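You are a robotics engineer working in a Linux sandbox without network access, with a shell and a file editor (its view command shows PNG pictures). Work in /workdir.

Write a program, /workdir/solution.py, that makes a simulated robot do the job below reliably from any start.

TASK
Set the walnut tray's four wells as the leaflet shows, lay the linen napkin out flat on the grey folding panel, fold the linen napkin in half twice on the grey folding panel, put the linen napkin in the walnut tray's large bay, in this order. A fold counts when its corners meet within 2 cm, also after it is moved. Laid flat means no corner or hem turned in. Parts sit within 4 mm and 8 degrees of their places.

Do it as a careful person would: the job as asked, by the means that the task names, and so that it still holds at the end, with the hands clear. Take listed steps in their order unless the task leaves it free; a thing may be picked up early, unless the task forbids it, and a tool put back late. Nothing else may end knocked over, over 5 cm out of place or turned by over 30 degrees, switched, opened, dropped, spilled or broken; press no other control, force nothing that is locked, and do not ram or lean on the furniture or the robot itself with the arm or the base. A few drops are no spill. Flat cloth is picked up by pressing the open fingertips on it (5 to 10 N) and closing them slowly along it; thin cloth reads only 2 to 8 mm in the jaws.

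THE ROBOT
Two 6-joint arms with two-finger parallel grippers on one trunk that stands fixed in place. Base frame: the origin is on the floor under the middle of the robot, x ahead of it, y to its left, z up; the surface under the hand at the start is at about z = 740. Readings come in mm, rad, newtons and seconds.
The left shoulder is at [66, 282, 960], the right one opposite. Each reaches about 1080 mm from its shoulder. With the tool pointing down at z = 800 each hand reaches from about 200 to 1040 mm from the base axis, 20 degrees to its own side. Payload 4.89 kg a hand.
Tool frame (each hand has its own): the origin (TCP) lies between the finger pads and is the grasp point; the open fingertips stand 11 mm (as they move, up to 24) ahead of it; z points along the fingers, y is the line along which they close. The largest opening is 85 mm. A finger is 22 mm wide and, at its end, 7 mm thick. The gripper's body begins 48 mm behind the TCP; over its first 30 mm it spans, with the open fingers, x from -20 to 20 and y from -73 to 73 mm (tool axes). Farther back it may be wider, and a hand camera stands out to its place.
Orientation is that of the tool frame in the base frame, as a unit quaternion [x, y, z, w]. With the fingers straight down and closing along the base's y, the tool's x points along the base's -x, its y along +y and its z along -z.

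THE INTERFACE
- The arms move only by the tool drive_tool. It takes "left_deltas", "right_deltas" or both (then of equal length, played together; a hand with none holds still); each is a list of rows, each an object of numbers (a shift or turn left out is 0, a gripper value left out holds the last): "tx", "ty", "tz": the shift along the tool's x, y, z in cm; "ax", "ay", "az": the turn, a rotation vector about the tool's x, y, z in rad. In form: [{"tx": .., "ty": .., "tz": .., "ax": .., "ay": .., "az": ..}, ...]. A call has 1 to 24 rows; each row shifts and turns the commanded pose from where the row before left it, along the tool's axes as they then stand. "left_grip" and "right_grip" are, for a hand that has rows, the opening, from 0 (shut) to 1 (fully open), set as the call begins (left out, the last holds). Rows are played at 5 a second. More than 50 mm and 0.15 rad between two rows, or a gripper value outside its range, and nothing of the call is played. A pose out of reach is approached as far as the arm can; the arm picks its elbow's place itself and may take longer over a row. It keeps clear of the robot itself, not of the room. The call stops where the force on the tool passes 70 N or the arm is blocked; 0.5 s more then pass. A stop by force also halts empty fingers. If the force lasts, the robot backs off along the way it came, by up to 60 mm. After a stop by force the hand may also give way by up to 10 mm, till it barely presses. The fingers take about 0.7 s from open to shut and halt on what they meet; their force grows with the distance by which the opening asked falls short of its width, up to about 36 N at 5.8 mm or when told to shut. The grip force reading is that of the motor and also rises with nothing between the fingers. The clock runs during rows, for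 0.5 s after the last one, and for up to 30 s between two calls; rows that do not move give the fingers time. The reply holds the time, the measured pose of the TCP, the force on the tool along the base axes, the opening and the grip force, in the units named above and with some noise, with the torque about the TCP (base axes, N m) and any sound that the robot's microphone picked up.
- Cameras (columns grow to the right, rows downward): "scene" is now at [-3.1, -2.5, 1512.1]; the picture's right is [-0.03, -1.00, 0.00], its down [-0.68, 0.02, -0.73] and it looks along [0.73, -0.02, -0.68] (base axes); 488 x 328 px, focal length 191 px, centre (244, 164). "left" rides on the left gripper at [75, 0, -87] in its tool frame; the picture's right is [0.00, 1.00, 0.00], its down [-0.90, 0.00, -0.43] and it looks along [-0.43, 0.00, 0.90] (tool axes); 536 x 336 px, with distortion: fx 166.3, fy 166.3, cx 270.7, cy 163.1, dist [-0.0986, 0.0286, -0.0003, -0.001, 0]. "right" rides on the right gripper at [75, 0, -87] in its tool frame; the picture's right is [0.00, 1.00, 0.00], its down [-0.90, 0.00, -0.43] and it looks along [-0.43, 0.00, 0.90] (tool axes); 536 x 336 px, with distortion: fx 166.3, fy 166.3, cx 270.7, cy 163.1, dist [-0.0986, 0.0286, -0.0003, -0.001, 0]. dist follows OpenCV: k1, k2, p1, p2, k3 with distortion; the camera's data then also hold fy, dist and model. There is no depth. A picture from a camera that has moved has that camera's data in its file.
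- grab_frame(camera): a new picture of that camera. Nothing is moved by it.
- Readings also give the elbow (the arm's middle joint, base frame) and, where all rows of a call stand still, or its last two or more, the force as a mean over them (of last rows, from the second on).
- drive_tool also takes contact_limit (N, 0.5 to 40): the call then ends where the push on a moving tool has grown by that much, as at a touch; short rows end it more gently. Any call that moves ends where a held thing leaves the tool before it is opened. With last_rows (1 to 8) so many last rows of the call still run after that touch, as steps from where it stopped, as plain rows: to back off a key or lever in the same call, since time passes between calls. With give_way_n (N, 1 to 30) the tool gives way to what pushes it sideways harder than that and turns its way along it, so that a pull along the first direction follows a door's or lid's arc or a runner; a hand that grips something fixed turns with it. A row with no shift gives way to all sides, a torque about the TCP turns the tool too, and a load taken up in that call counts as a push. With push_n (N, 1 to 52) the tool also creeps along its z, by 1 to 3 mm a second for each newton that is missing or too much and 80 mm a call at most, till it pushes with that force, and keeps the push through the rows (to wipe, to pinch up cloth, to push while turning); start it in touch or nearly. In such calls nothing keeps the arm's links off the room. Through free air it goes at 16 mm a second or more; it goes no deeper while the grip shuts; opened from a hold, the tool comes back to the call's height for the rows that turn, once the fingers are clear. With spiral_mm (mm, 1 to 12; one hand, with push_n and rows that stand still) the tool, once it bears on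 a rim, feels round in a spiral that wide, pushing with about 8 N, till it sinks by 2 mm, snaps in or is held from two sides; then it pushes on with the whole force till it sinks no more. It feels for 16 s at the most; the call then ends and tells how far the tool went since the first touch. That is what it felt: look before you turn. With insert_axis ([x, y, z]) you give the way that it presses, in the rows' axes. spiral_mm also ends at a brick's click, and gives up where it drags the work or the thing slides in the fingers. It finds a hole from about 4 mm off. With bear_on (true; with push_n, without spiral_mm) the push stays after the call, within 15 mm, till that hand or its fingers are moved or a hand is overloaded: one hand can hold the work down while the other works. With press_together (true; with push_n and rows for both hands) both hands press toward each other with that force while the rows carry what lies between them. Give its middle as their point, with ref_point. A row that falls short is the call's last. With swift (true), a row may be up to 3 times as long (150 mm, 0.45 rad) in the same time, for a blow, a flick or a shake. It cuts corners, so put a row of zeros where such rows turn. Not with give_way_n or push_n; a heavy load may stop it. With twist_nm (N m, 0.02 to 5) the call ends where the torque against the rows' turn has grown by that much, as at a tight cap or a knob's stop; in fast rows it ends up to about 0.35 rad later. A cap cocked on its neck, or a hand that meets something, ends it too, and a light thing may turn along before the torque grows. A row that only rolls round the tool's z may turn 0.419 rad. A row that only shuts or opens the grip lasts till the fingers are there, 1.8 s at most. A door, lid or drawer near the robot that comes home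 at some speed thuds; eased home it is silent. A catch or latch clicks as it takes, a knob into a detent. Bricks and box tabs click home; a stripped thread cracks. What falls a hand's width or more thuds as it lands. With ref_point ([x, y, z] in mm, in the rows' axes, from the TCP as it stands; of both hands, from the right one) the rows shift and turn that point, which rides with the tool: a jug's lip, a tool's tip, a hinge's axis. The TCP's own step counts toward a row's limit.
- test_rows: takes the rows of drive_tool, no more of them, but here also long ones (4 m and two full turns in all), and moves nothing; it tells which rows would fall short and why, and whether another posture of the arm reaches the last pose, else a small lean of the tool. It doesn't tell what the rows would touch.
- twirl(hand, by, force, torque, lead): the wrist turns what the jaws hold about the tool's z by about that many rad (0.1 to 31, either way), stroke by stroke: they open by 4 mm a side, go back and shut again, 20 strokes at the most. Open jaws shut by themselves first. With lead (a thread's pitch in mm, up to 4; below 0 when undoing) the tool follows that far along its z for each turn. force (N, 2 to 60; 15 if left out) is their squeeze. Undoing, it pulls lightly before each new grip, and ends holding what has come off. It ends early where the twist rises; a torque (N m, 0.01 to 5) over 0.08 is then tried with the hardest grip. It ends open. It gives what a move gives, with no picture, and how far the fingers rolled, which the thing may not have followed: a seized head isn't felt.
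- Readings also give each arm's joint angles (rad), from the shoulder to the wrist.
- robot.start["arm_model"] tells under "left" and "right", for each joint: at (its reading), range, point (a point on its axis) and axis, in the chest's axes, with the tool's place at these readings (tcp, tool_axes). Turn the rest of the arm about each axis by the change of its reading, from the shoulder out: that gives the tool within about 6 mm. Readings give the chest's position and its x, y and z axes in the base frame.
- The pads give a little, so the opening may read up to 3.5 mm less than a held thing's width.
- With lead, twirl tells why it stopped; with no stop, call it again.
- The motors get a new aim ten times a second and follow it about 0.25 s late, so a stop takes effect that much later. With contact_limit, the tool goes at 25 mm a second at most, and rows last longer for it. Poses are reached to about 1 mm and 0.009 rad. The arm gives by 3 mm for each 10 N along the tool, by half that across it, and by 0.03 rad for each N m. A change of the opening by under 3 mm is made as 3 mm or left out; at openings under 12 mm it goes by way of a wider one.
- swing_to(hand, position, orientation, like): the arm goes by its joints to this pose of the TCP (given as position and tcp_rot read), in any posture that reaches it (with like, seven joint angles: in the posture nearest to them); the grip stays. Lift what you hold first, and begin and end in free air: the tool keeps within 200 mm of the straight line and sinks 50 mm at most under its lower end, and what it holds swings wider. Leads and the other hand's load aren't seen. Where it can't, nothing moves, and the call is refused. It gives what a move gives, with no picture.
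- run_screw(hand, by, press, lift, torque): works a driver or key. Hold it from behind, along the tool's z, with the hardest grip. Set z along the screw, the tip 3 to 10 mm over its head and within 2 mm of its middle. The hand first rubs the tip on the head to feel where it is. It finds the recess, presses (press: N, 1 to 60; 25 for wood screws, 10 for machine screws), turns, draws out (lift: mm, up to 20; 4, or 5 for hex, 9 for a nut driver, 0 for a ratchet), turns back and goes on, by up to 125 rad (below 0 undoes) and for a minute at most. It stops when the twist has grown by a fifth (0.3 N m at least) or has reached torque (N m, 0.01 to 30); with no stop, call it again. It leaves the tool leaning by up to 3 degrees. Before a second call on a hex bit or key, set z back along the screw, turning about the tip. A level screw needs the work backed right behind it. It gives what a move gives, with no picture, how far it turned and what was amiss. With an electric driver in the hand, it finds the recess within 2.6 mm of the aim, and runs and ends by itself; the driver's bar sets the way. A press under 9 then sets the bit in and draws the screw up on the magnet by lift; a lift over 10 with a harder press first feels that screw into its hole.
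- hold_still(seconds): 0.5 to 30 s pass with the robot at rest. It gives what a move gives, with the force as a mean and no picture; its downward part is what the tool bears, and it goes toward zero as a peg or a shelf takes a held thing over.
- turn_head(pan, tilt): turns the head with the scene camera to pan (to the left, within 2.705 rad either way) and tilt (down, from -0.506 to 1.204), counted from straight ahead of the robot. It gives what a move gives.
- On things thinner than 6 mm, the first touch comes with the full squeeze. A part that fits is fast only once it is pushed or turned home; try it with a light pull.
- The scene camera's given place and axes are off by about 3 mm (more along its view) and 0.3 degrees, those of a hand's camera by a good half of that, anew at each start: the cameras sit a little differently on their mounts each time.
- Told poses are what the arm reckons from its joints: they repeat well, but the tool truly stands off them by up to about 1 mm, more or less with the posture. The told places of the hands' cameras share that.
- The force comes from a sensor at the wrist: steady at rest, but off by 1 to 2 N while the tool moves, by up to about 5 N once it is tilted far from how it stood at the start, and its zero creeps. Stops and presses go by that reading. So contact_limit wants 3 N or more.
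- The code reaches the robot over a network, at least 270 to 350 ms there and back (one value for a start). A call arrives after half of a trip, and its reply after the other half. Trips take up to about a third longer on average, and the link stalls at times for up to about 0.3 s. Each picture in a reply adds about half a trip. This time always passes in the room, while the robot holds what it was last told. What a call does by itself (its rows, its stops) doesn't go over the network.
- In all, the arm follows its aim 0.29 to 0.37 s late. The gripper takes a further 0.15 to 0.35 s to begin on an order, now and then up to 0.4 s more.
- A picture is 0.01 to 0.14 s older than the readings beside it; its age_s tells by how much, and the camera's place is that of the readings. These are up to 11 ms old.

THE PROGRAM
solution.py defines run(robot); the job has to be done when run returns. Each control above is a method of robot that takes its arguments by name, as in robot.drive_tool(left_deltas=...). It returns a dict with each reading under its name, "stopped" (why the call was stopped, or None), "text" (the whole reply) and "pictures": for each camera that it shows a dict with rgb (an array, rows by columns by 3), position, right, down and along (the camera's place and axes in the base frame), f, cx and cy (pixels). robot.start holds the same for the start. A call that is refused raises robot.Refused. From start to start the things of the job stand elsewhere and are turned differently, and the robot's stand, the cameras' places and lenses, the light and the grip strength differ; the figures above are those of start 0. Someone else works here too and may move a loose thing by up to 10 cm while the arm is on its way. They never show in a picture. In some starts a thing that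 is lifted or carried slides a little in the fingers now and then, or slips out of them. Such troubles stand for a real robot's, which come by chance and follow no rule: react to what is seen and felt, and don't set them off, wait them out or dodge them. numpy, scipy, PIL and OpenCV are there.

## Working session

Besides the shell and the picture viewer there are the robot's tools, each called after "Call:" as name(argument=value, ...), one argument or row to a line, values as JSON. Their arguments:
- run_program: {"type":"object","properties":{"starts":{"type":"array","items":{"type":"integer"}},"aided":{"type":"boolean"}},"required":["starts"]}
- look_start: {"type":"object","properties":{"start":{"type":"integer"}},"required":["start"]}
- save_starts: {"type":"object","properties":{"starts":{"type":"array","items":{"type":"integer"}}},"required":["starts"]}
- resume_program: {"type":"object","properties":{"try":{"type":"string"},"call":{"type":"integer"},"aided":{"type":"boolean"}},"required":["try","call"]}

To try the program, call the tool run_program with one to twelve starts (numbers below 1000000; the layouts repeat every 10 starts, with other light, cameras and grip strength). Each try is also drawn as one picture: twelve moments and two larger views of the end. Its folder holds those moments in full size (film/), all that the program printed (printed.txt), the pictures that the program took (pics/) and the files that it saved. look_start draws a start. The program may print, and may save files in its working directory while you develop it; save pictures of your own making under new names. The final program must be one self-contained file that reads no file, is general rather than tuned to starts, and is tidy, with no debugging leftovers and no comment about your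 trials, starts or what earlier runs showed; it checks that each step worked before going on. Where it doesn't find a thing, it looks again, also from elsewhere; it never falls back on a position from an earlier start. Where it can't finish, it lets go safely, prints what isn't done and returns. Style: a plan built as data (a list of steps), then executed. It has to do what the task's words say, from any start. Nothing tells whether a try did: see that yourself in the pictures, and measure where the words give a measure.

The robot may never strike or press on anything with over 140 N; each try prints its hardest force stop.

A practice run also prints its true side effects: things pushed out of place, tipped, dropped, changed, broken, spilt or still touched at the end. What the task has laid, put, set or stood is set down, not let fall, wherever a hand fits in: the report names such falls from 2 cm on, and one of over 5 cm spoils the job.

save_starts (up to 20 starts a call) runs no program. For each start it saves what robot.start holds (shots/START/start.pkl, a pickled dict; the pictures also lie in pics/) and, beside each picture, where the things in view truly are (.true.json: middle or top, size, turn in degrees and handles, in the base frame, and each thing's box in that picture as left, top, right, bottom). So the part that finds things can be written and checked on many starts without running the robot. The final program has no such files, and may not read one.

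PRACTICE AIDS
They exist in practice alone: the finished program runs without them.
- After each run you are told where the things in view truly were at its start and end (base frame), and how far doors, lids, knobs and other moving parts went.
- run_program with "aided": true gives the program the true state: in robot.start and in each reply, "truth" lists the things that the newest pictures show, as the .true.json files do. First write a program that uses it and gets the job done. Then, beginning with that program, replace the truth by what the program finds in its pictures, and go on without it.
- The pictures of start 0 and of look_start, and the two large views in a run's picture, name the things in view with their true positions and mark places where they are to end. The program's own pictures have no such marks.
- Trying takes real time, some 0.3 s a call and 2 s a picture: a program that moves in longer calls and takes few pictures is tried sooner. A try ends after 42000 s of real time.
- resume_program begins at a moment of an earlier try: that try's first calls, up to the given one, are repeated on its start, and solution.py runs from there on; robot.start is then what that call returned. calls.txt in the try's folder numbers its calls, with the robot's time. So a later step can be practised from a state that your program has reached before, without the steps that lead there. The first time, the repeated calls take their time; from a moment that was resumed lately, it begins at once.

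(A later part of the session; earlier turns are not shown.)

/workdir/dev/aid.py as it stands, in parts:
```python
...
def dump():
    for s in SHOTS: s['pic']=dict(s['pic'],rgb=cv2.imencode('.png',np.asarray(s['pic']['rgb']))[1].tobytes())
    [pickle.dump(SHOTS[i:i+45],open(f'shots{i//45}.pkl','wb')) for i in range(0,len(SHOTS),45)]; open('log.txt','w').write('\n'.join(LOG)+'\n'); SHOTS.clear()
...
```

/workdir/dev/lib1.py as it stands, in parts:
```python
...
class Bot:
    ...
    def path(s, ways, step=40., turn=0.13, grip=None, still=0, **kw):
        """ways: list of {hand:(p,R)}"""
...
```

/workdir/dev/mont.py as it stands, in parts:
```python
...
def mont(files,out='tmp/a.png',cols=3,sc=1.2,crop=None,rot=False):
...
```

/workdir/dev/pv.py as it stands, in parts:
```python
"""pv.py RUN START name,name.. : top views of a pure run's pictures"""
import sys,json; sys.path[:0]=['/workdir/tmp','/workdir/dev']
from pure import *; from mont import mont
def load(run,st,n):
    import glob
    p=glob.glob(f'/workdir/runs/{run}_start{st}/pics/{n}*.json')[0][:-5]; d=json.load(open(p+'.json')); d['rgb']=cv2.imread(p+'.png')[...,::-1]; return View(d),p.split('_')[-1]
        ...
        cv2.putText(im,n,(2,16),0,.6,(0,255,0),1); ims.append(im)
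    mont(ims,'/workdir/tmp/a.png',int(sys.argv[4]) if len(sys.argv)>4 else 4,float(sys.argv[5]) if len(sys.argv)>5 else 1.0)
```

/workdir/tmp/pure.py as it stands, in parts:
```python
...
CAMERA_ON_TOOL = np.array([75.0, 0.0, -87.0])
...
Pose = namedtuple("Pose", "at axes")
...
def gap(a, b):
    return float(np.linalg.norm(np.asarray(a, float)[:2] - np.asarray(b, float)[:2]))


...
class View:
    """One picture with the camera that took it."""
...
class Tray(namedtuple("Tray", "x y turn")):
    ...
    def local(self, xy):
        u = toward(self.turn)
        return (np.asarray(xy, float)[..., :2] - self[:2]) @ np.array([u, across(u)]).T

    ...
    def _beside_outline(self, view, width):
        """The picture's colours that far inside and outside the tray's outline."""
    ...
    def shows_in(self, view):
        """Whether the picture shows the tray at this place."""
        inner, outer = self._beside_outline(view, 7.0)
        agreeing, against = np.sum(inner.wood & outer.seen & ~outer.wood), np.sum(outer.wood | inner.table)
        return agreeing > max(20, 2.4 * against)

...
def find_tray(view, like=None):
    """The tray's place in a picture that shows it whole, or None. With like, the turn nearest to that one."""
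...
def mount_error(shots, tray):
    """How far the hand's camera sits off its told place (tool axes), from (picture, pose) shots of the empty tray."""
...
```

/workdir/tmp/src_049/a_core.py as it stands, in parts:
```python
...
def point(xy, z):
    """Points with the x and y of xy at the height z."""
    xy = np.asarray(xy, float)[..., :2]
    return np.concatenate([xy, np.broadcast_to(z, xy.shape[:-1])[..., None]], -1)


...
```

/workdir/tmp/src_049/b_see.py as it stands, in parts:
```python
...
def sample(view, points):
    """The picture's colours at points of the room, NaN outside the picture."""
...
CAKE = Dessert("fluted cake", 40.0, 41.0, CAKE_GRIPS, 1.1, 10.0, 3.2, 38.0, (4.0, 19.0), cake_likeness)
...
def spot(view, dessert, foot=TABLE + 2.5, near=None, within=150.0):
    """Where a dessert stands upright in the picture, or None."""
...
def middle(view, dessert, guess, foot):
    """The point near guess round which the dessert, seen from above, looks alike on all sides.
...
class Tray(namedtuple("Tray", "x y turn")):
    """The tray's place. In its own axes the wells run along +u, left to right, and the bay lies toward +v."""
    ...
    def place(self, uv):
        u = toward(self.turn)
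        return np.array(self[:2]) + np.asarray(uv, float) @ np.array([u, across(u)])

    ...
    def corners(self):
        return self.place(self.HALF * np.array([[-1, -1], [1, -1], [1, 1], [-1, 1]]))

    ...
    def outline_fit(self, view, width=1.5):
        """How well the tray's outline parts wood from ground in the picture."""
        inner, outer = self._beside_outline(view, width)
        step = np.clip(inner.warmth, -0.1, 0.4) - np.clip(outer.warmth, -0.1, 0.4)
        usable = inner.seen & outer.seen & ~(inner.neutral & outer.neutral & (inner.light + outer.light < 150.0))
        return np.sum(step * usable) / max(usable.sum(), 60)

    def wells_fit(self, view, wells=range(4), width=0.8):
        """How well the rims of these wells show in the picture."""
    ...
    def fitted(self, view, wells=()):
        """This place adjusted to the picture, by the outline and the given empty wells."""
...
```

Call:
run_program(
  starts=[732,733,734,735,736,737,738,739,740,741,742,743],
  aided=false,
)

```text
start 732: the program ran to its end; ended at 649 s after 322 calls; force stops 0; side effects: none; picture: runs/049_start732/film.png
truly, at the start (base frame, mm): walnut tray middle [864.0, -445.0, 748.0], turned 147.0 degrees; espresso tumbler middle [759.0, 170.0, 773.0], turned -72.0 degrees; mousse glass middle [687.0, 55.0, 771.0], turned -111.0 degrees; fluted cake middle [657.0, 146.0, 765.0], turned 28.0 degrees; pistachio macaron middle [782.0, 32.0, 756.0], turned -172.0 degrees; raspberry macaron middle [762.0, 287.0, 751.0], turned -29.0 degrees; linen napkin middle [960.0, 204.0, 749.0], its own corners [[986.0, 64.0, 741.0], [855.0, 73.0, 743.0], [875.0, 351.0, 741.0], [1062.0, 333.0, 741.0]], 47% lying open; grey folding panel top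 [830.0, -200.0, 740.0], turned 0.0 degrees; walnut tray's large bay top [844.0, -476.0, 747.0], turned 147.0 degrees; slate platter middle [717.0, 128.0, 742.0], turned -89.0 degrees
truly, at the end (base frame, mm): walnut tray middle [867.0, -442.0, 748.0], turned 147.0 degrees; espresso tumbler middle [1011.0, -394.0, 775.0], turned -72.0 degrees; mousse glass middle [957.0, -358.0, 773.0], turned -112.0 degrees; fluted cake middle [905.0, -326.0, 767.0], turned 28.0 degrees; pistachio macaron middle [854.0, -291.0, 758.0], turned -172.0 degrees; raspberry macaron middle [853.0, -291.0, 781.0], turned -31.0 degrees; linen napkin middle [841.0, -472.0, 750.0], its own corners [[820.0, -369.0, 760.0], [821.0, -372.0, 759.0], [823.0, -373.0, 759.0], [818.0, -378.0, 747.0]], 26% lying open; grey folding panel top [830.0, -200.0, 740.0], turned 0.0 degrees; walnut tray's large bay top [846.0, -474.0, 747.0], turned 147.0 degrees; slate platter middle [732.0, 129.0, 742.0], turned -89.0 degrees
All steps are done.

start 733: the program ran to its end; ended at 768 s after 385 calls; force stops 0; side effects: none; picture: runs/049_start733/film.png
truly, at the start (base frame, mm): walnut tray middle [772.0, -373.0, 748.0], turned -165.0 degrees; espresso tumbler middle [630.0, 159.0, 773.0], turned -65.0 degrees; mousse glass middle [868.0, 385.0, 766.0], turned -80.0 degrees; fluted cake middle [795.0, 299.0, 765.0], turned -19.0 degrees; pistachio macaron middle [800.0, 197.0, 756.0], turned 2.0 degrees; raspberry macaron middle [770.0, 423.0, 751.0], turned -126.0 degrees; linen napkin middle [999.0, 253.0, 750.0], its own corners [[973.0, 112.0, 741.0], [855.0, 163.0, 742.0], [1002.0, 404.0, 778.0], [1095.0, 357.0, 741.0]], 44% lying open; grey folding panel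 top [830.0, -100.0, 740.0], turned 0.0 degrees; walnut tray's large bay top [782.0, -410.0, 747.0], turned -165.0 degrees; slate platter middle [715.0, 230.0, 742.0], turned -90.0 degrees
truly, at the end (base frame, mm): walnut tray middle [773.0, -411.0, 748.0], turned -165.0 degrees; espresso tumbler middle [833.0, -273.0, 775.0], turned -65.0 degrees; mousse glass middle [770.0, -290.0, 773.0], turned -80.0 degrees; fluted cake middle [711.0, -306.0, 767.0], turned -19.0 degrees; pistachio macaron middle [652.0, -322.0, 758.0], turned 3.0 degrees; raspberry macaron middle [652.0, -322.0, 781.0], turned -125.0 degrees; linen napkin middle [781.0, -461.0, 750.0], its own corners [[730.0, -557.0, 752.0], [736.0, -554.0, 753.0], [733.0, -550.0, 752.0], [736.0, -558.0, 749.0]], 26% lying open; grey folding panel top [830.0, -100.0, 740.0], turned 0.0 degrees; walnut tray's large bay top [783.0, -448.0, 747.0], turned -165.0 degrees; slate platter middle [715.0, 230.0, 742.0], turned -90.0 degrees
All steps are done.

start 734: the program ran to its end; ended at 712 s after 371 calls; force stops 0; side effects: none; picture: runs/049_start734/film.png
truly, at the start (base frame, mm): walnut tray middle [831.0, -428.0, 748.0], turned 103.0 degrees; espresso tumbler middle [789.0, 310.0, 773.0], turned 23.0 degrees; mousse glass middle [645.0, 137.0, 771.0], turned 39.0 degrees; fluted cake middle [797.0, 220.0, 765.0], turned 148.0 degrees; pistachio macaron middle [643.0, 223.0, 756.0], turned 111.0 degrees; raspberry macaron middle [724.0, 409.0, 751.0], turned 125.0 degrees; linen napkin middle [983.0, 324.0, 749.0], its own corners [[999.0, 182.0, 741.0], [868.0, 201.0, 742.0], [905.0, 474.0, 741.0], [1053.0, 450.0, 741.0]], 48% lying open; grey folding panel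 top [830.0, -100.0, 740.0], turned 0.0 degrees; walnut tray's large bay top [794.0, -437.0, 747.0], turned 103.0 degrees; slate platter middle [716.0, 220.0, 742.0], turned -95.0 degrees
truly, at the end (base frame, mm): walnut tray middle [831.0, -428.0, 748.0], turned 103.0 degrees; espresso tumbler middle [967.0, -492.0, 775.0], turned 25.0 degrees; mousse glass middle [952.0, -430.0, 773.0], turned 39.0 degrees; fluted cake middle [939.0, -370.0, 767.0], turned 153.0 degrees; pistachio macaron middle [925.0, -311.0, 758.0], turned 111.0 degrees; raspberry macaron middle [924.0, -311.0, 781.0], turned 125.0 degrees; linen napkin middle [778.0, -445.0, 750.0], its own corners [[719.0, -537.0, 754.0], [724.0, -532.0, 754.0], [721.0, -529.0, 753.0], [726.0, -537.0, 750.0]], 26% lying open; grey folding panel top [830.0, -100.0, 740.0], turned 0.0 degrees; walnut tray's large bay top [794.0, -437.0, 747.0], turned 103.0 degrees; slate platter middle [729.0, 229.0, 742.0], turned -101.0 degrees
All steps are done.

start 735: the program ran to its end; ended at 722 s after 365 calls; force stops 0; side effects: none; picture: runs/049_start735/film.png
truly, at the start (base frame, mm): walnut tray middle [811.0, -616.0, 748.0], turned 164.0 degrees; espresso tumbler middle [720.0, 334.0, 768.0], turned 173.0 degrees; mousse glass middle [609.0, -87.0, 766.0], turned 150.0 degrees; fluted cake middle [707.0, 234.0, 764.0], turned -36.0 degrees; pistachio macaron middle [858.0, 271.0, 751.0], turned -173.0 degrees; raspberry macaron middle [648.0, 72.0, 756.0], turned 34.0 degrees; linen napkin middle [978.0, 216.0, 748.0], its own corners [[1019.0, 77.0, 741.0], [892.0, 69.0, 742.0], [875.0, 354.0, 741.0], [1034.0, 354.0, 741.0]], 49% lying open; grey folding panel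 top [830.0, -200.0, 740.0], turned 0.0 degrees; walnut tray's large bay top [800.0, -653.0, 747.0], turned 164.0 degrees; slate platter middle [717.0, 121.0, 742.0], turned -89.0 degrees
truly, at the end (base frame, mm): walnut tray middle [811.0, -616.0, 748.0], turned 164.0 degrees; espresso tumbler middle [933.0, -529.0, 775.0], turned 176.0 degrees; mousse glass middle [870.0, -511.0, 773.0], turned 150.0 degrees; fluted cake middle [812.0, -494.0, 767.0], turned -31.0 degrees; pistachio macaron middle [755.0, -478.0, 758.0], turned -174.0 degrees; raspberry macaron middle [754.0, -479.0, 781.0], turned 34.0 degrees; linen napkin middle [791.0, -662.0, 750.0], its own corners [[697.0, -714.0, 754.0], [702.0, -715.0, 756.0], [703.0, -708.0, 753.0], [700.0, -719.0, 750.0]], 26% lying open; grey folding panel top [830.0, -200.0, 740.0], turned 0.0 degrees; walnut tray's large bay top [800.0, -653.0, 747.0], turned 164.0 degrees; slate platter middle [731.0, 120.0, 742.0], turned -89.0 degrees
All steps are done.

start 736: the program ran to its end; ended at 649 s after 321 calls; force stops 0; side effects: none; picture: runs/049_start736/film.png
truly, at the start (base frame, mm): walnut tray middle [848.0, -434.0, 748.0], turned -95.0 degrees; espresso tumbler middle [689.0, 170.0, 773.0], turned -63.0 degrees; mousse glass middle [649.0, 73.0, 771.0], turned -56.0 degrees; fluted cake middle [645.0, 261.0, 760.0], turned 33.0 degrees; pistachio macaron middle [768.0, 23.0, 756.0], turned 18.0 degrees; raspberry macaron middle [715.0, 279.0, 751.0], turned 82.0 degrees; linen napkin middle [1011.0, 180.0, 751.0], its own corners [[1025.0, 38.0, 741.0], [896.0, 54.0, 742.0], [937.0, 335.0, 741.0], [1088.0, 306.0, 742.0]], 47% lying open; grey folding panel top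 [830.0, -200.0, 740.0], turned 0.0 degrees; walnut tray's large bay top [886.0, -438.0, 747.0], turned -95.0 degrees; slate platter middle [723.0, 110.0, 742.0], turned -89.0 degrees
truly, at the end (base frame, mm): walnut tray middle [848.0, -476.0, 748.0], turned -95.0 degrees; espresso tumbler middle [738.0, -371.0, 775.0], turned -66.0 degrees; mousse glass middle [734.0, -437.0, 773.0], turned -59.0 degrees; fluted cake middle [728.0, -498.0, 767.0], turned 33.0 degrees; pistachio macaron middle [723.0, -558.0, 758.0], turned 17.0 degrees; raspberry macaron middle [723.0, -557.0, 781.0], turned 80.0 degrees; linen napkin middle [886.0, -485.0, 750.0], its own corners [[803.0, -555.0, 752.0], [807.0, -553.0, 754.0], [808.0, -548.0, 753.0], [807.0, -557.0, 749.0]], 26% lying open; grey folding panel top [830.0, -200.0, 740.0], turned 0.0 degrees; walnut tray's large bay top [886.0, -479.0, 747.0], turned -95.0 degrees; slate platter middle [737.0, 110.0, 742.0], turned -90.0 degrees
All steps are done.

start 737: the program ran to its end; ended at 723 s after 370 calls; force stops 0; side effects: none; picture: runs/049_start737/film.png
truly, at the start (base frame, mm): walnut tray middle [810.0, -435.0, 748.0], turned -41.0 degrees; espresso tumbler middle [857.0, 275.0, 768.0], turned -41.0 degrees; mousse glass middle [633.0, 32.0, 769.0], turned 148.0 degrees; fluted cake middle [757.0, 32.0, 765.0], turned 88.0 degrees; pistachio macaron middle [604.0, 108.0, 754.0], turned -10.0 degrees; raspberry macaron middle [753.0, 128.0, 756.0], turned 7.0 degrees; linen napkin middle [999.0, 136.0, 748.0], its own corners [[973.0, 1.0, 741.0], [862.0, 36.0, 742.0], [950.0, 297.0, 741.0], [1085.0, 242.0, 741.0]], 48% lying open; grey folding panel top [830.0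, -200.0, 740.0], turned 0.0 degrees; walnut tray's large bay top [835.0, -406.0, 747.0], turned -41.0 degrees; slate platter middle [716.0, 140.0, 742.0], turned -94.0 degrees
truly, at the end (base frame, mm): walnut tray middle [813.0, -437.0, 748.0], turned -39.0 degrees; espresso tumbler middle [665.0, -469.0, 775.0], turned -40.0 degrees; mousse glass middle [716.0, -509.0, 773.0], turned 151.0 degrees; fluted cake middle [764.0, -549.0, 767.0], turned 94.0 degrees; pistachio macaron middle [812.0, -587.0, 758.0], turned -8.0 degrees; raspberry macaron middle [812.0, -586.0, 781.0], turned 10.0 degrees; linen napkin middle [842.0, -408.0, 750.0], its own corners [[853.0, -517.0, 749.0], [852.0, -510.0, 754.0], [849.0, -509.0, 753.0], [858.0, -514.0, 748.0]], 27% lying open; grey folding panel top [830.0, -200.0, 740.0], turned 0.0 degrees; walnut tray's large bay top [837.0, -408.0, 747.0], turned -39.0 degrees; slate platter middle [716.0, 140.0, 742.0], turned -94.0 degrees
All steps are done.

start 738: the program ran to its end; ended at 740 s after 398 calls; force stops 0; side effects: none; picture: runs/049_start738/film.png
truly, at the start (base frame, mm): walnut tray middle [816.0, -458.0, 748.0], turned 109.0 degrees; espresso tumbler middle [789.0, 337.0, 773.0], turned -90.0 degrees; mousse glass middle [599.0, 54.0, 766.0], turned 38.0 degrees; fluted cake middle [695.0, 462.0, 760.0], turned 17.0 degrees; pistachio macaron middle [692.0, 348.0, 756.0], turned -86.0 degrees; raspberry macaron middle [627.0, 279.0, 755.0], turned 132.0 degrees; linen napkin middle [982.0, 348.0, 749.0], its own corners [[939.0, 210.0, 741.0], [831.0, 276.0, 741.0], [968.0, 517.0, 741.0], [1094.0, 436.0, 741.0]], 48% lying open; grey folding panel top [830.0, -50.0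, 740.0], turned 0.0 degrees; walnut tray's large bay top [780.0, -470.0, 747.0], turned 109.0 degrees; slate platter middle [730.0, 272.0, 742.0], turned -90.0 degrees
truly, at the end (base frame, mm): walnut tray middle [816.0, -458.0, 748.0], turned 109.0 degrees; espresso tumbler middle [957.0, -509.0, 775.0], turned -94.0 degrees; mousse glass middle [937.0, -448.0, 773.0], turned 39.0 degrees; fluted cake middle [918.0, -390.0, 767.0], turned 21.0 degrees; pistachio macaron middle [898.0, -331.0, 758.0], turned -85.0 degrees; raspberry macaron middle [898.0, -332.0, 781.0], turned 133.0 degrees; linen napkin middle [765.0, -480.0, 750.0], its own corners [[717.0, -578.0, 751.0], [720.0, -572.0, 755.0], [718.0, -571.0, 754.0], [722.0, -578.0, 750.0]], 26% lying open; grey folding panel top [830.0, -50.0, 740.0], turned 0.0 degrees; walnut tray's large bay top [780.0, -470.0, 747.0], turned 109.0 degrees; slate platter middle [730.0, 272.0, 742.0], turned -90.0 degrees
All steps are done.

start 739: the program ran to its end; ended at 723 s after 359 calls; force stops 0; side effects: none; picture: runs/049_start739/film.png
truly, at the start (base frame, mm): walnut tray middle [842.0, -484.0, 748.0], turned 113.0 degrees; espresso tumbler middle [660.0, 376.0, 772.0], turned 55.0 degrees; mousse glass middle [790.0, 420.0, 766.0], turned -88.0 degrees; fluted cake middle [619.0, 277.0, 764.0], turned -73.0 degrees; pistachio macaron middle [748.0, 249.0, 756.0], turned -48.0 degrees; raspberry macaron middle [638.0, 191.0, 756.0], turned 59.0 degrees; linen napkin middle [1016.0, 359.0, 750.0], its own corners [[1024.0, 215.0, 741.0], [899.0, 247.0, 741.0], [954.0, 509.0, 768.0], [1092.0, 484.0, 741.0]], 43% lying open; grey folding panel top [830.0, -50.0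, 740.0], turned 0.0 degrees; walnut tray's large bay top [807.0, -499.0, 747.0], turned 113.0 degrees; slate platter middle [728.0, 264.0, 742.0], turned -92.0 degrees
truly, at the end (base frame, mm): walnut tray middle [842.0, -484.0, 748.0], turned 113.0 degrees; espresso tumbler middle [986.0, -525.0, 775.0], turned 51.0 degrees; mousse glass middle [961.0, -465.0, 773.0], turned -89.0 degrees; fluted cake middle [937.0, -407.0, 767.0], turned -72.0 degrees; pistachio macaron middle [914.0, -353.0, 758.0], turned -48.0 degrees; raspberry macaron middle [914.0, -353.0, 781.0], turned 59.0 degrees; linen napkin middle [795.0, -507.0, 750.0], its own corners [[755.0, -607.0, 755.0], [754.0, -602.0, 754.0], [757.0, -600.0, 755.0], [756.0, -607.0, 750.0]], 26% lying open; grey folding panel top [830.0, -50.0, 740.0], turned 0.0 degrees; walnut tray's large bay top [807.0, -499.0, 747.0], turned 113.0 degrees; slate platter middle [741.0, 277.0, 742.0], turned -100.0 degrees
All steps are done.

start 740: the program ran to its end; ended at 746 s after 378 calls; force stops 0; side effects: none; picture: runs/049_start740/film.png
truly, at the start (base frame, mm): walnut tray middle [814.0, -429.0, 748.0], turned 92.0 degrees; espresso tumbler middle [742.0, 311.0, 773.0], turned -92.0 degrees; mousse glass middle [641.0, 291.0, 771.0], turned -137.0 degrees; fluted cake middle [738.0, 148.0, 765.0], turned -48.0 degrees; pistachio macaron middle [805.0, 165.0, 756.0], turned -179.0 degrees; raspberry macaron middle [764.0, 431.0, 751.0], turned -95.0 degrees; linen napkin middle [1008.0, 349.0, 749.0], its own corners [[986.0, 214.0, 741.0], [872.0, 244.0, 742.0], [1000.0, 499.0, 777.0], [1082.0, 463.0, 741.0]], 45% lying open; grey folding panel top [830.0, -100.0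, 740.0], turned 0.0 degrees; walnut tray's large bay top [776.0, -431.0, 747.0], turned 92.0 degrees; slate platter middle [730.0, 215.0, 742.0], turned -90.0 degrees
truly, at the end (base frame, mm): walnut tray middle [814.0, -429.0, 748.0], turned 92.0 degrees; espresso tumbler middle [935.0, -520.0, 775.0], turned -91.0 degrees; mousse glass middle [933.0, -454.0, 773.0], turned -137.0 degrees; fluted cake middle [930.0, -392.0, 767.0], turned -49.0 degrees; pistachio macaron middle [930.0, -331.0, 758.0], turned -178.0 degrees; raspberry macaron middle [929.0, -332.0, 781.0], turned -96.0 degrees; linen napkin middle [761.0, -431.0, 750.0], its own corners [[687.0, -508.0, 749.0], [691.0, -510.0, 756.0], [689.0, -505.0, 754.0], [692.0, -511.0, 748.0]], 26% lying open; grey folding panel top [830.0, -100.0, 740.0], turned 0.0 degrees; walnut tray's large bay top [776.0, -431.0, 747.0], turned 92.0 degrees; slate platter middle [730.0, 215.0, 742.0], turned -90.0 degrees
All steps are done.

start 741: the program ran to its end; ended at 658 s after 318 calls; force stops 0; side effects: none; picture: runs/049_start741/film.png
truly, at the start (base frame, mm): walnut tray middle [846.0, -443.0, 748.0], turned -48.0 degrees; espresso tumbler middle [787.0, 299.0, 768.0], turned -165.0 degrees; mousse glass middle [602.0, 34.0, 769.0], turned 90.0 degrees; fluted cake middle [635.0, 100.0, 765.0], turned -130.0 degrees; pistachio macaron middle [720.0, 43.0, 756.0], turned -65.0 degrees; raspberry macaron middle [702.0, 174.0, 756.0], turned -157.0 degrees; linen napkin middle [991.0, 209.0, 748.0], its own corners [[961.0, 67.0, 741.0], [845.0, 124.0, 742.0], [969.0, 378.0, 741.0], [1105.0, 307.0, 741.0]], 48% lying open; grey folding panel top [830.0, -200.0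, 740.0], turned 0.0 degrees; walnut tray's large bay top [874.0, -417.0, 747.0], turned -48.0 degrees; slate platter middle [718.0, 116.0, 742.0], turned -94.0 degrees
truly, at the end (base frame, mm): walnut tray middle [847.0, -442.0, 748.0], turned -47.0 degrees; espresso tumbler middle [698.0, -454.0, 775.0], turned -164.0 degrees; mousse glass middle [742.0, -502.0, 773.0], turned 92.0 degrees; fluted cake middle [784.0, -546.0, 767.0], turned -122.0 degrees; pistachio macaron middle [825.0, -591.0, 758.0], turned -63.0 degrees; raspberry macaron middle [825.0, -590.0, 781.0], turned -156.0 degrees; linen napkin middle [880.0, -416.0, 750.0], its own corners [[877.0, -523.0, 756.0], [878.0, -517.0, 756.0], [876.0, -515.0, 755.0], [882.0, -522.0, 749.0]], 26% lying open; grey folding panel top [830.0, -200.0, 740.0], turned 0.0 degrees; walnut tray's large bay top [875.0, -416.0, 747.0], turned -47.0 degrees; slate platter middle [734.0, 115.0, 742.0], turned -94.0 degrees
All steps are done.

start 742: the program ran to its end; ended at 650 s after 333 calls; force stops 0; side effects: none; picture: runs/049_start742/film.png
truly, at the start (base frame, mm): walnut tray middle [864.0, -445.0, 748.0], turned 147.0 degrees; espresso tumbler middle [759.0, 170.0, 773.0], turned -72.0 degrees; mousse glass middle [687.0, 55.0, 771.0], turned -111.0 degrees; fluted cake middle [657.0, 146.0, 765.0], turned 28.0 degrees; pistachio macaron middle [782.0, 32.0, 756.0], turned -172.0 degrees; raspberry macaron middle [762.0, 287.0, 751.0], turned -29.0 degrees; linen napkin middle [960.0, 204.0, 749.0], its own corners [[986.0, 64.0, 741.0], [855.0, 73.0, 743.0], [875.0, 351.0, 741.0], [1062.0, 333.0, 741.0]], 47% lying open; grey folding panel top [830.0, -200.0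, 740.0], turned 0.0 degrees; walnut tray's large bay top [844.0, -476.0, 747.0], turned 147.0 degrees; slate platter middle [717.0, 128.0, 742.0], turned -89.0 degrees
truly, at the end (base frame, mm): walnut tray middle [862.0, -446.0, 748.0], turned 146.0 degrees; espresso tumbler middle [1004.0, -400.0, 775.0], turned -76.0 degrees; mousse glass middle [951.0, -364.0, 773.0], turned -111.0 degrees; fluted cake middle [901.0, -328.0, 767.0], turned 28.0 degrees; pistachio macaron middle [849.0, -295.0, 758.0], turned -171.0 degrees; raspberry macaron middle [849.0, -295.0, 781.0], turned -30.0 degrees; linen napkin middle [835.0, -492.0, 750.0], its own corners [[857.0, -595.0, 760.0], [852.0, -592.0, 757.0], [851.0, -591.0, 758.0], [860.0, -585.0, 747.0]], 26% lying open; grey folding panel top [830.0, -200.0, 740.0], turned 0.0 degrees; walnut tray's large bay top [841.0, -477.0, 747.0], turned 146.0 degrees; slate platter middle [725.0, 138.0, 742.0], turned -94.0 degrees
All steps are done.

start 743: the program ran to its end; ended at 1263 s after 706 calls; force stops 0; side effects: none; picture: runs/049_start743/film.png
truly, at the start (base frame, mm): walnut tray middle [772.0, -373.0, 748.0], turned -165.0 degrees; espresso tumbler middle [630.0, 159.0, 773.0], turned -65.0 degrees; mousse glass middle [868.0, 385.0, 766.0], turned -80.0 degrees; fluted cake middle [795.0, 299.0, 765.0], turned -19.0 degrees; pistachio macaron middle [800.0, 197.0, 756.0], turned 2.0 degrees; raspberry macaron middle [770.0, 423.0, 751.0], turned -126.0 degrees; linen napkin middle [999.0, 253.0, 750.0], its own corners [[973.0, 112.0, 741.0], [855.0, 163.0, 742.0], [1002.0, 404.0, 778.0], [1095.0, 357.0, 741.0]], 44% lying open; grey folding panel top [830.0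, -100.0, 740.0], turned 0.0 degrees; walnut tray's large bay top [782.0, -410.0, 747.0], turned -165.0 degrees; slate platter middle [715.0, 230.0, 742.0], turned -90.0 degrees
truly, at the end (base frame, mm): walnut tray middle [771.0, -414.0, 748.0], turned -165.0 degrees; espresso tumbler middle [830.0, -277.0, 775.0], turned -64.0 degrees; mousse glass middle [768.0, -294.0, 773.0], turned -82.0 degrees; fluted cake middle [705.0, -311.0, 771.0], turned 65.0 degrees; pistachio macaron middle [648.0, -326.0, 758.0], turned 3.0 degrees; raspberry macaron middle [649.0, -325.0, 781.0], turned -126.0 degrees; linen napkin middle [775.0, -462.0, 753.0], its own corners [[729.0, -560.0, 752.0], [736.0, -557.0, 754.0], [733.0, -554.0, 753.0], [735.0, -562.0, 750.0]], 24% lying open; grey folding panel top [830.0, -100.0, 740.0], turned 0.0 degrees; walnut tray's large bay top [781.0, -451.0, 747.0], turned -165.0 degrees; slate platter middle [715.0, 230.0, 742.0], turned -90.0 degrees
Stopped: the fluted cake does not sit in its place. Not done: look over the wells once more
```

```bash
cd /workdir; python3 - <<'EOF'
import glob,json,os
out=[]
for p in sorted(glob.glob('runs/049_start743/pics/*.json')):
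    j=json.load(open(p)); out.append(os.path.basename(p)[:5]+'(%d,%d,%d)'%tuple(j['position']))
print(' '.join(out))
EOF
```

```text
000_l(452,280,1121) 000_r(514,-264,1064) 000_s(-3,-4,1511) 003_l(704,201,1134) 006_r(749,-441,1135) 008_r(749,-440,1135) 011_r(738,-263,936) 014_r(737,-262,936) 017_r(836,-509,880) 026_r(749,-440,1134) 028_r(737,-301,936) 032_r(626,153,938) 035_r(557,138,916) 051_r(738,-51,935) 053_r(668,-71,912) 061_r(740,-228,908) 071_r(829,-277,936) 074_l(863,381,935) 076_l(789,385,910) 097_r(738,-52,934) 099_r(669,-70,910) 101_r(680,-63,935) 103_r(607,-82,911) 111_r(676,-245,903) 120_r(767,-293,934) 122_l(787,295,934) 124_l(717,300,904) 141_l(722,171,934) 143_l(747,181,934) 145_l(674,169,903) 168_r(739,-51,936) 170_r(668,-69,900) 183_r(617,-261,895) 192_r(706,-310,934) 195_l(793,195,934) 197_l(722,196,886) 218_r(739,-52,935) 220_r(670,-70,881) 246_r(556,-278,891) 255_r(649,-326,935) 257_l(763,416,933) 259_l(692,423,881) 297_r(742,-52,934) 299_r(669,-69,881) 315_r(558,-278,905) 323_r(649,-325,935) 325_r(830,-276,934) 327_r(766,-295,934) 330_r(707,-309,935) 332_r(647,-327,935) 336_l(828,241,1040) 347_l(769,79,1039) 365_r(695,-58,1110) 375_r(698,-58,1110) 388_r(698,-58,1110) 404_r(697,-52,1111) 406_r(616,-90,1020) 417_r(620,-46,1019) 423_r(706,-204,918) 432_r(678,-40,1021) 443_r(621,-40,1021) 451_r(720,-421,1133) 458_r(762,-451,1040) 460_r(830,-276,935) 462_r(767,-293,935) 464_r(706,-311,935) 466_r(701,-313,936) 469_r(708,-309,935) 471_r(636,-331,909) 486_r(739,-50,935) 488_r(666,-72,899) 498_r(610,-263,897) 506_r(701,-311,935) 508_r(707,-311,935) 510_r(636,-331,909) 529_r(739,-51,934) 531_r(659,-72,900) 543_r(610,-266,895) 552_r(749,-440,1135) 555_r(737,-301,935) 557_r(741,-51,936) 559_r(667,-71,900) 580_r(617,-262,896) 590_r(707,-309,935) 592_r(710,-309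,935) 594_r(638,-329,909) 612_r(738,-50,934) 614_r(664,-71,901) 624_r(609,-266,895) 633_r(750,-441,1135) 635_r(738,-301,933) 637_r(738,-52,936) 639_r(667,-69,900) 645_r(616,-261,896) 653_r(709,-309,935) 656_r(707,-310,935) 658_l(704,203,1135) 661_r(743,-109,935) 663_r(672,-125,901) 669_r(617,-262,895) 677_r(708,-310,935) 679_r(707,-309,934) 681_r(634,-331,909) 694_r(739,-50,935) 696_r(667,-69,899) 714_r(610,-265,896) 722_r(700,-313,935) 724_r(708,-310,935) 726_r(636,-329,908) 745_r(739,-49,934) 747_r(661,-73,901) 756_r(610,-264,897) 765_r(701,-312,935)
```

View /workdir/runs/049_start743/film.png

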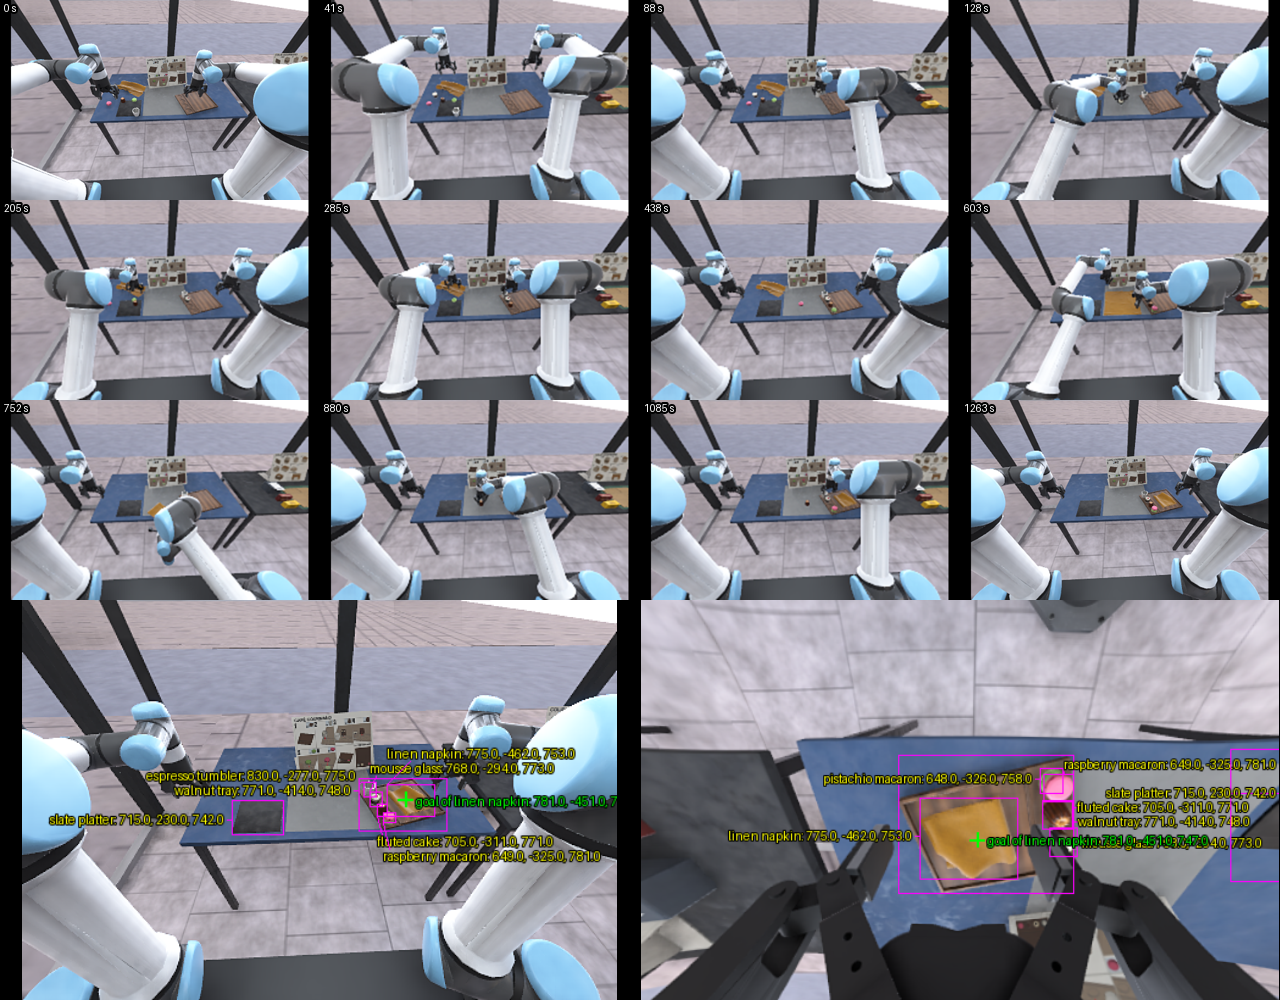

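```bash
cd /workdir && cat > dev/t63.py <<'EOF'
import sys,glob,os; sys.path[:0]=['/workdir/tmp','/workdir/dev']
from pv import *
np.set_printoptions(suppress=True,precision=1,linewidth=200)
T0=Tray(771,-414,-165.); T=T0; ims=[]
for n in ['028','192','325','327','330','332','460','462','464','466','469','506','555']:
    v,_=load('049','743',n); T=T.fitted(v,range(4) if n=='028' else ())
    xy=spot(v,CAKE,Tray.FLOOR,near=np.array([708.,-310])); m=None if xy is None else middle(v,CAKE,xy,Tray.FLOOR)
    print(n,np.array(T),'well',T.place(Tray.WELLS[2]),'cake',m,'fit %.3f %.3f'%(T.outline_fit(v),T0.outline_fit(v)))
    if n in('330','464','466','506'):
        X,Y=np.meshgrid(np.arange(950,590,-.6),np.arange(-200,-620,-.6),indexing='ij')
        im=np.ascontiguousarray(np.nan_to_num(sample(v,point(np.stack([X,Y],-1),751.))).clip(0,255).astype(np.uint8)[...,::-1])
        px=lambda p:(int((-200-p[1])/.6),int((950-p[0])/.6))
        cv2.polylines(im,[np.array([px(c) for c in T.corners()])],True,(0,0,255),1); cv2.putText(im,n,(2,16),0,.6,(0,255,0),1); ims.append(im)
mont(ims,'/workdir/tmp/a.png',2,1)
EOF
python3 dev/t63.py
```

```text
028 [ 769.3 -416.6 -165.1] well [ 707.7 -311.4] cake None fit 0.286 0.138
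192 [ 762.9 -418.8 -164.3] well [ 699.8 -314.5] cake [ 708.2 -312.4] fit 0.236 0.073
325 [ 769.8 -417.4 -164.7] well [ 707.5 -312.6] cake None fit 0.318 0.126
327 [ 769.  -417.3 -164.4] well [ 706.1 -312.9] cake None fit 0.265 0.085
330 [ 767.9 -417.4 -164.4] well [ 705.  -312.9] cake [ 708.3 -312.3] fit 0.214 0.088
332 [ 771.5 -416.  -164.6] well [ 708.9 -311.4] cake [ 708.9 -311.8] fit 0.263 0.172
460 [ 769.9 -417.6 -164.7] well [ 707.6 -312.8] cake None fit 0.315 0.127
462 [ 768.8 -417.5 -164.4] well [ 705.8 -313.1] cake None fit 0.249 0.078
464 [ 763.  -418.7 -164.1] well [ 699.6 -314.6] cake [ 708.5 -312.2] fit 0.227 0.073
466 [ 762.7 -418.9 -164.1] well [ 699.2 -314.8] cake [ 708.2 -312.3] fit 0.228 0.066
469 [ 762.4 -418.8 -164.4] well [ 699.6 -314.4] cake [ 708.1 -312.2] fit 0.232 0.072
506 [ 762.4 -418.8 -164.4] well [ 699.5 -314.4] cake [ 708.4 -312.7] fit 0.216 0.077
555 [ 767.9 -416.7 -164.6] well [ 705.4 -312.1] cake None fit 0.240 0.110
```

View /workdir/tmp/a.png

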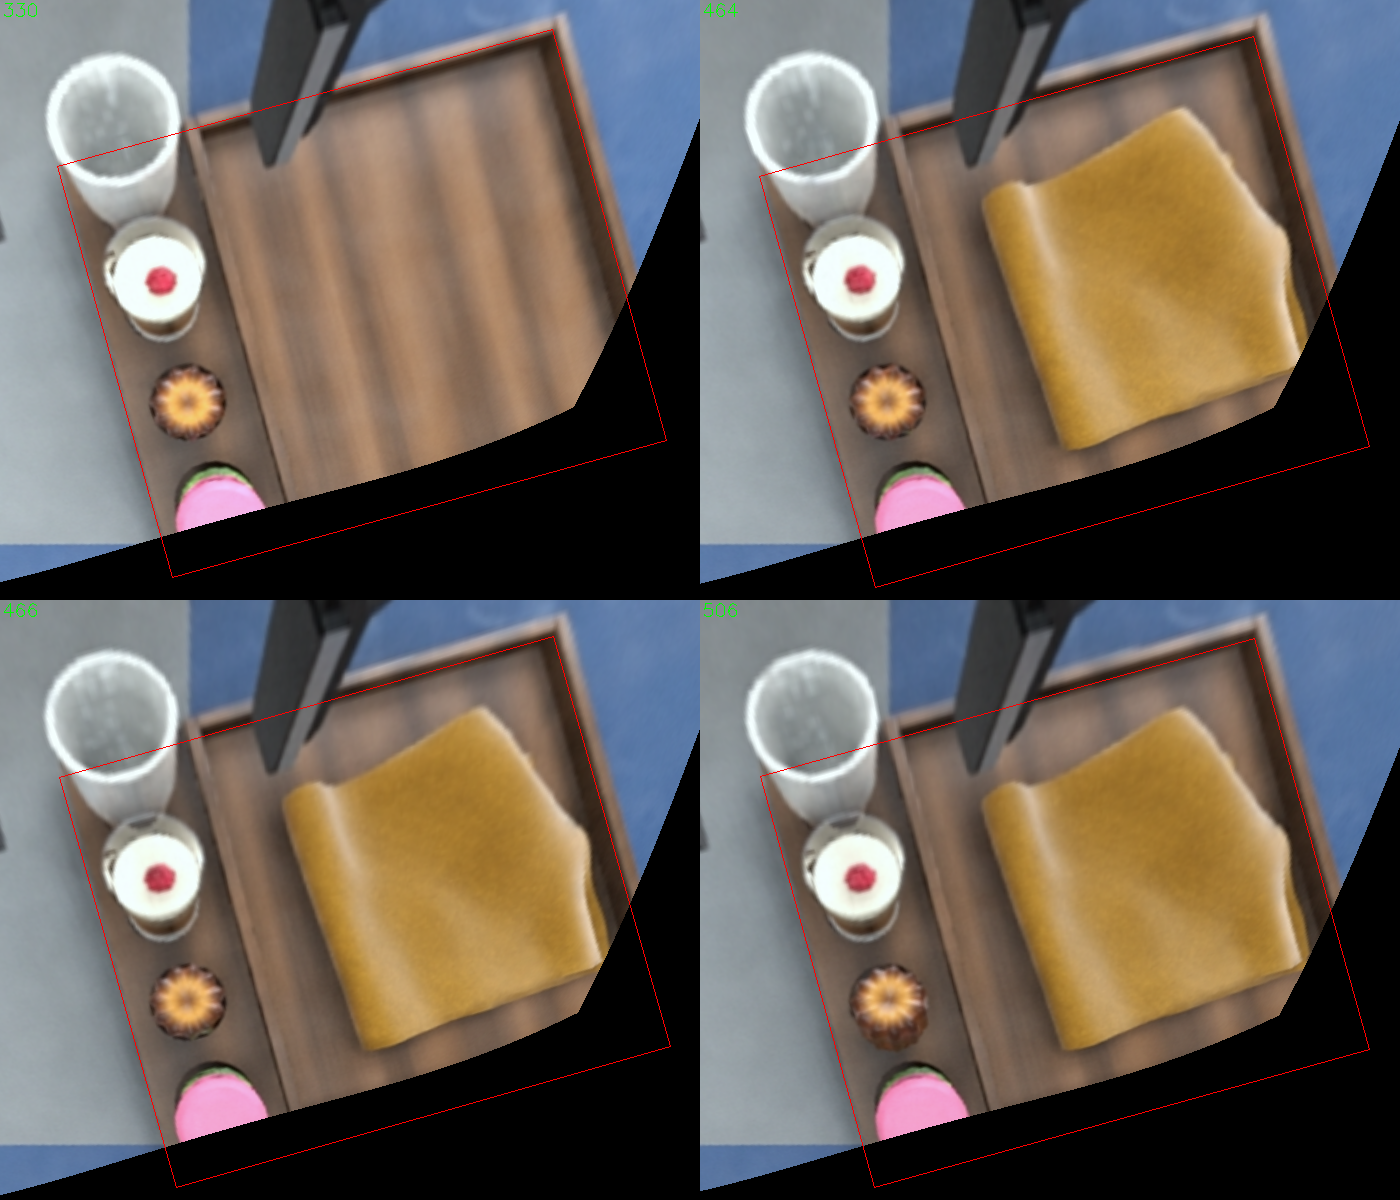

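```bash
cd /workdir; nproc; python3 -c "
import json,glob
f=sorted(glob.glob('shots/*/pics/*right.true.json'))[0]; j=json.load(open(f)); j=j.get('things',j) if isinstance(j,dict) else j
print([ {k:v for k,v in t.items() if k in('name','size','centre','yaw')} for t in j if 'tray' in t['name']])"
cat > dev/t64.py <<'EOF'
"""dataset of close-ups over wells with a reference tray"""
import sys,glob,os,json,pickle; sys.path[:0]=['/workdir/tmp','/workdir/dev']
from pure import *
from multiprocessing import Pool
CAM=np.array([[0,1,0],[-.9026,0,-.4305],[-.4305,0,.9026]])
def pic(p):
    d=json.load(open(p)); d['rgb']=cv2.imread(p[:-5]+'.png')[...,::-1].copy(); return d
def pose(d):
    A=np.array([d['right'],d['down'],d['along']]).T@CAM; return Pose(np.array(d['position'])-A@CAMERA_ON_TOOL,A)
def one(d):
    st=int(d.split('start')[1]); P=sorted(glob.glob(d+'/pics/*_right.json'))[1:]; J=[json.load(open(p)) for p in P]
    i=[k for k,j in enumerate(J) if abs(j['position'][2]-935)<6][0]
    T=find_tray(View(pic(P[i-1]))); sh=[(pic(p),pose(pic(p))) for p in P[i:i+2]]; e=mount_error(sh,T)
    V=lambda q:View(q,pose(q).axes@e)
    T=T.fitted(V(sh[1][0]),range(4)); out=[]
    for k in range(i+2,len(P)):
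        n=int(os.path.basename(P[k])[:3]); pos=J[k]['position']; q=pic(P[k])
        if abs(pos[2]-1135)<6 and gap(pos,(750,-440))<8:
            if n>45: break
            T=find_tray(V(q)).fitted(V(pic(P[k+1])),range(4))
        ds=np.linalg.norm(T.place(Tray.WELLS)-pos[:2],axis=1)
        if abs(pos[2]-935)<6 and ds.min()<14 and n>30 and T.shows_in(V(q)): out.append(dict(st=st,n=n,pic=q,shift=pose(q).axes@e,T=tuple(T),well=int(ds.argmin())))
    return out
if __name__=='__main__':
    R=sum(Pool(8).map(one,sorted(glob.glob('/workdir/runs/04[389]_start*')+glob.glob('/workdir/runs/05?_start7[4-9]?'))),[]); print(len(R)); pickle.dump(R,open('/workdir/tmp/closeups.pkl','wb'))
EOF
OMP_NUM_THREADS=1 python3 dev/t64.py
cat > dev/t65.py <<'EOF'
import sys,pickle; sys.path[:0]=['/workdir/tmp','/workdir/dev']
from pure import *
from multiprocessing import Pool
cv2.setNumThreads(1)
R=pickle.load(open('/workdir/tmp/closeups.pkl','rb'))
def mk(lo,hi):
    def f(self,view,width=1.5):
        inner,outer=self._beside_outline(view,width)
        step=np.clip(inner.warmth,lo,hi)-np.clip(outer.warmth,lo,hi)
        usable=inner.seen&outer.seen&~(inner.neutral&outer.neutral&(inner.light+outer.light<150.))
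        return np.sum(step*usable)/max(usable.sum(),60)
    return f
VAR={'now':mk(-.1,.4),'-.3,.4':mk(-.3,.4),'-.5,.4':mk(-.5,.4),'-.3,.25':mk(-.3,.25),'-.5,.3':mk(-.5,.3),'-1,1':mk(-1,1)}
def one(a):
    name,i=a; Tray.outline_fit=VAR[name]; r=R[i]; T=Tray(*r['T']); F=T.fitted(View(r['pic'],r['shift']))
    return T.local(F.place(Tray.WELLS[r['well']]))-Tray.WELLS[r['well']]
if __name__=='__main__':
    np.set_printoptions(suppress=True,precision=2,linewidth=200)
    with Pool(8) as p:
        for name in VAR:
            E=np.array(p.map(one,[(name,i) for i in range(len(R))])); d=np.linalg.norm(E,axis=1)
            print(name,'mean',E.mean(0),'sd',E.std(0),'pct',np.percentile(d,[50,90,97,100]),'>2.5:',(d>2.5).sum(),sorted({(R[i]['st'],R[i]['well']) for i in np.flatnonzero(d>2.5)})[:8])
EOF
OMP_NUM_THREADS=1 timeout 550 python3 dev/t65.py
```

```text
2
[{'name': 'walnut tray', 'centre': [814.0, -429.0, 748.0], 'size': [256.0, 308.0, 17.0], 'yaw': 92.0}, {'name': "walnut tray's large bay", 'size': [236.0, 212.0], 'yaw': 92.0}]
413
now mean [0.52 0.38] sd [1.24 0.52] pct [0.98 1.76 2.3  8.47] >2.5: 9 [(734, 2), (741, 1), (743, 2)]
-.3,.4 mean [0.09 0.17] sd [0.45 0.61] pct [0.65 1.15 1.5  2.51] >2.5: 1 [(722, 3)]
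-.5,.4 mean [-0.06 -0.  ] sd [0.78 0.7 ] pct [0.89 1.61 1.97 2.42] >2.5: 0 []
-.3,.25 mean [0.08 0.02] sd [0.54 0.65] pct [0.69 1.3  1.63 2.69] >2.5: 1 [(722, 3)]
-.5,.3 mean [-0.05 -0.09] sd [0.82 0.71] pct [0.94 1.69 2.   2.78] >2.5: 2 [(711, 1), (730, 1)]
-1,1 mean [-0.07  0.01] sd [0.8  0.73] pct [0.9  1.64 2.01 2.69] >2.5: 1 [(722, 3)]
```

```bash
cd /workdir && cat > dev/t66.py <<'EOF'
import sys; sys.path[:0]=['/workdir/tmp','/workdir/dev']
from t64 import *; from t65 import VAR,R
TR=[(814,-429,92),(846,-443,-48),(864,-445,147),(772,-373,-165),(831,-428,103),(811,-616,164),(848,-434,-95),(810,-435,-41),(816,-458,109),(842,-484,113)]
def one(a):
    name,d=a; Tray.outline_fit=VAR[name]
    st=int(d.split('start')[1]); P=sorted(glob.glob(d+'/pics/*_right.json'))[1:]; J=[json.load(open(p)) for p in P]
    i=[k for k,j in enumerate(J) if abs(j['position'][2]-935)<6][0]
    v=View(pic(P[i-1])); T=find_tray(v); sc=T.outline_fit(v,3.); O=Tray(T.x,T.y,T.turn+180).fitted(v)
    S=lambda t:t.outline_fit(v,3.)+4*t.wells_fit(v,width=2.); marg=S(T)-S(O)
    sh=[(pic(p),pose(pic(p))) for p in P[i:i+2]]; e=mount_error(sh,T)
    T=T.fitted(View(sh[1][0],sh[1][1].axes@e),range(4)); G=Tray(*TR[st%10])
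    rows=[(st,-1,*(G.local(T.place(Tray.WELLS.mean(0)))-Tray.WELLS.mean(0)),sc,marg)]
    if st%10 in(0,4,5,8,9):
        done=set()
        for r in R:
            if r['st']==st and r['well'] not in done:
                w=r['well']; done.add(w); T=T.fitted(View(r['pic'],pose(r['pic']).axes@e),range(w+1,4)); n=min(w+1,3)
                rows.append((st,w,*(G.local(T.place(Tray.WELLS[n]))-Tray.WELLS[n]),1,1))
    return rows
if __name__=='__main__':
    np.set_printoptions(suppress=True,precision=2,linewidth=200)
    with Pool(2) as p:
        for name in ('now','-.3,.4'):
            A=np.array(sum(p.map(one,[(name,d) for d in sorted(glob.glob('/workdir/runs/04[389]_start*'))]),[]))
            print(name,'min score',A[:,4].min(),'min margin',A[:,5].min())
            for w in range(-1,4):
                E=A[A[:,1]==w][:,2:4]; print('  ',w,len(E),E.mean(0),E.std(0),np.linalg.norm(E,axis=1).max())
EOF
OMP_NUM_THREADS=1 timeout 570 python3 dev/t66.py
```

```text
now min score 0.23172572150302292 min margin 0.02610372275114059
   -1 34 [-0.12 -0.38] [0.74 0.48] 1.7299479872209504
   0 16 [ 0.02 -0.04] [0.94 0.53] 1.7050863405796586
   1 16 [-0.21 -0.36] [1.1  0.68] 2.0339620829691776
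   2 16 [-0.23 -0.63] [0.92 0.7 ] 2.289597219911358
   3 16 [-0.52 -0.09] [0.8  0.65] 2.6369590767569373
-.3,.4 min score 0.34785708032473167 min margin 0.018089886307716407
   -1 34 [-0.11 -0.53] [0.75 0.45] 1.6804059277408345
   0 16 [-0.4 -0.3] [0.84 0.56] 1.7428293249800049
   1 16 [-0.23 -0.61] [1.03 0.53] 2.3544806635805227
   2 16 [-0.25 -0.89] [0.88 0.59] 2.1098595857604443
   3 16 [-0.35 -0.54] [0.87 0.63] 2.073357337140064
```

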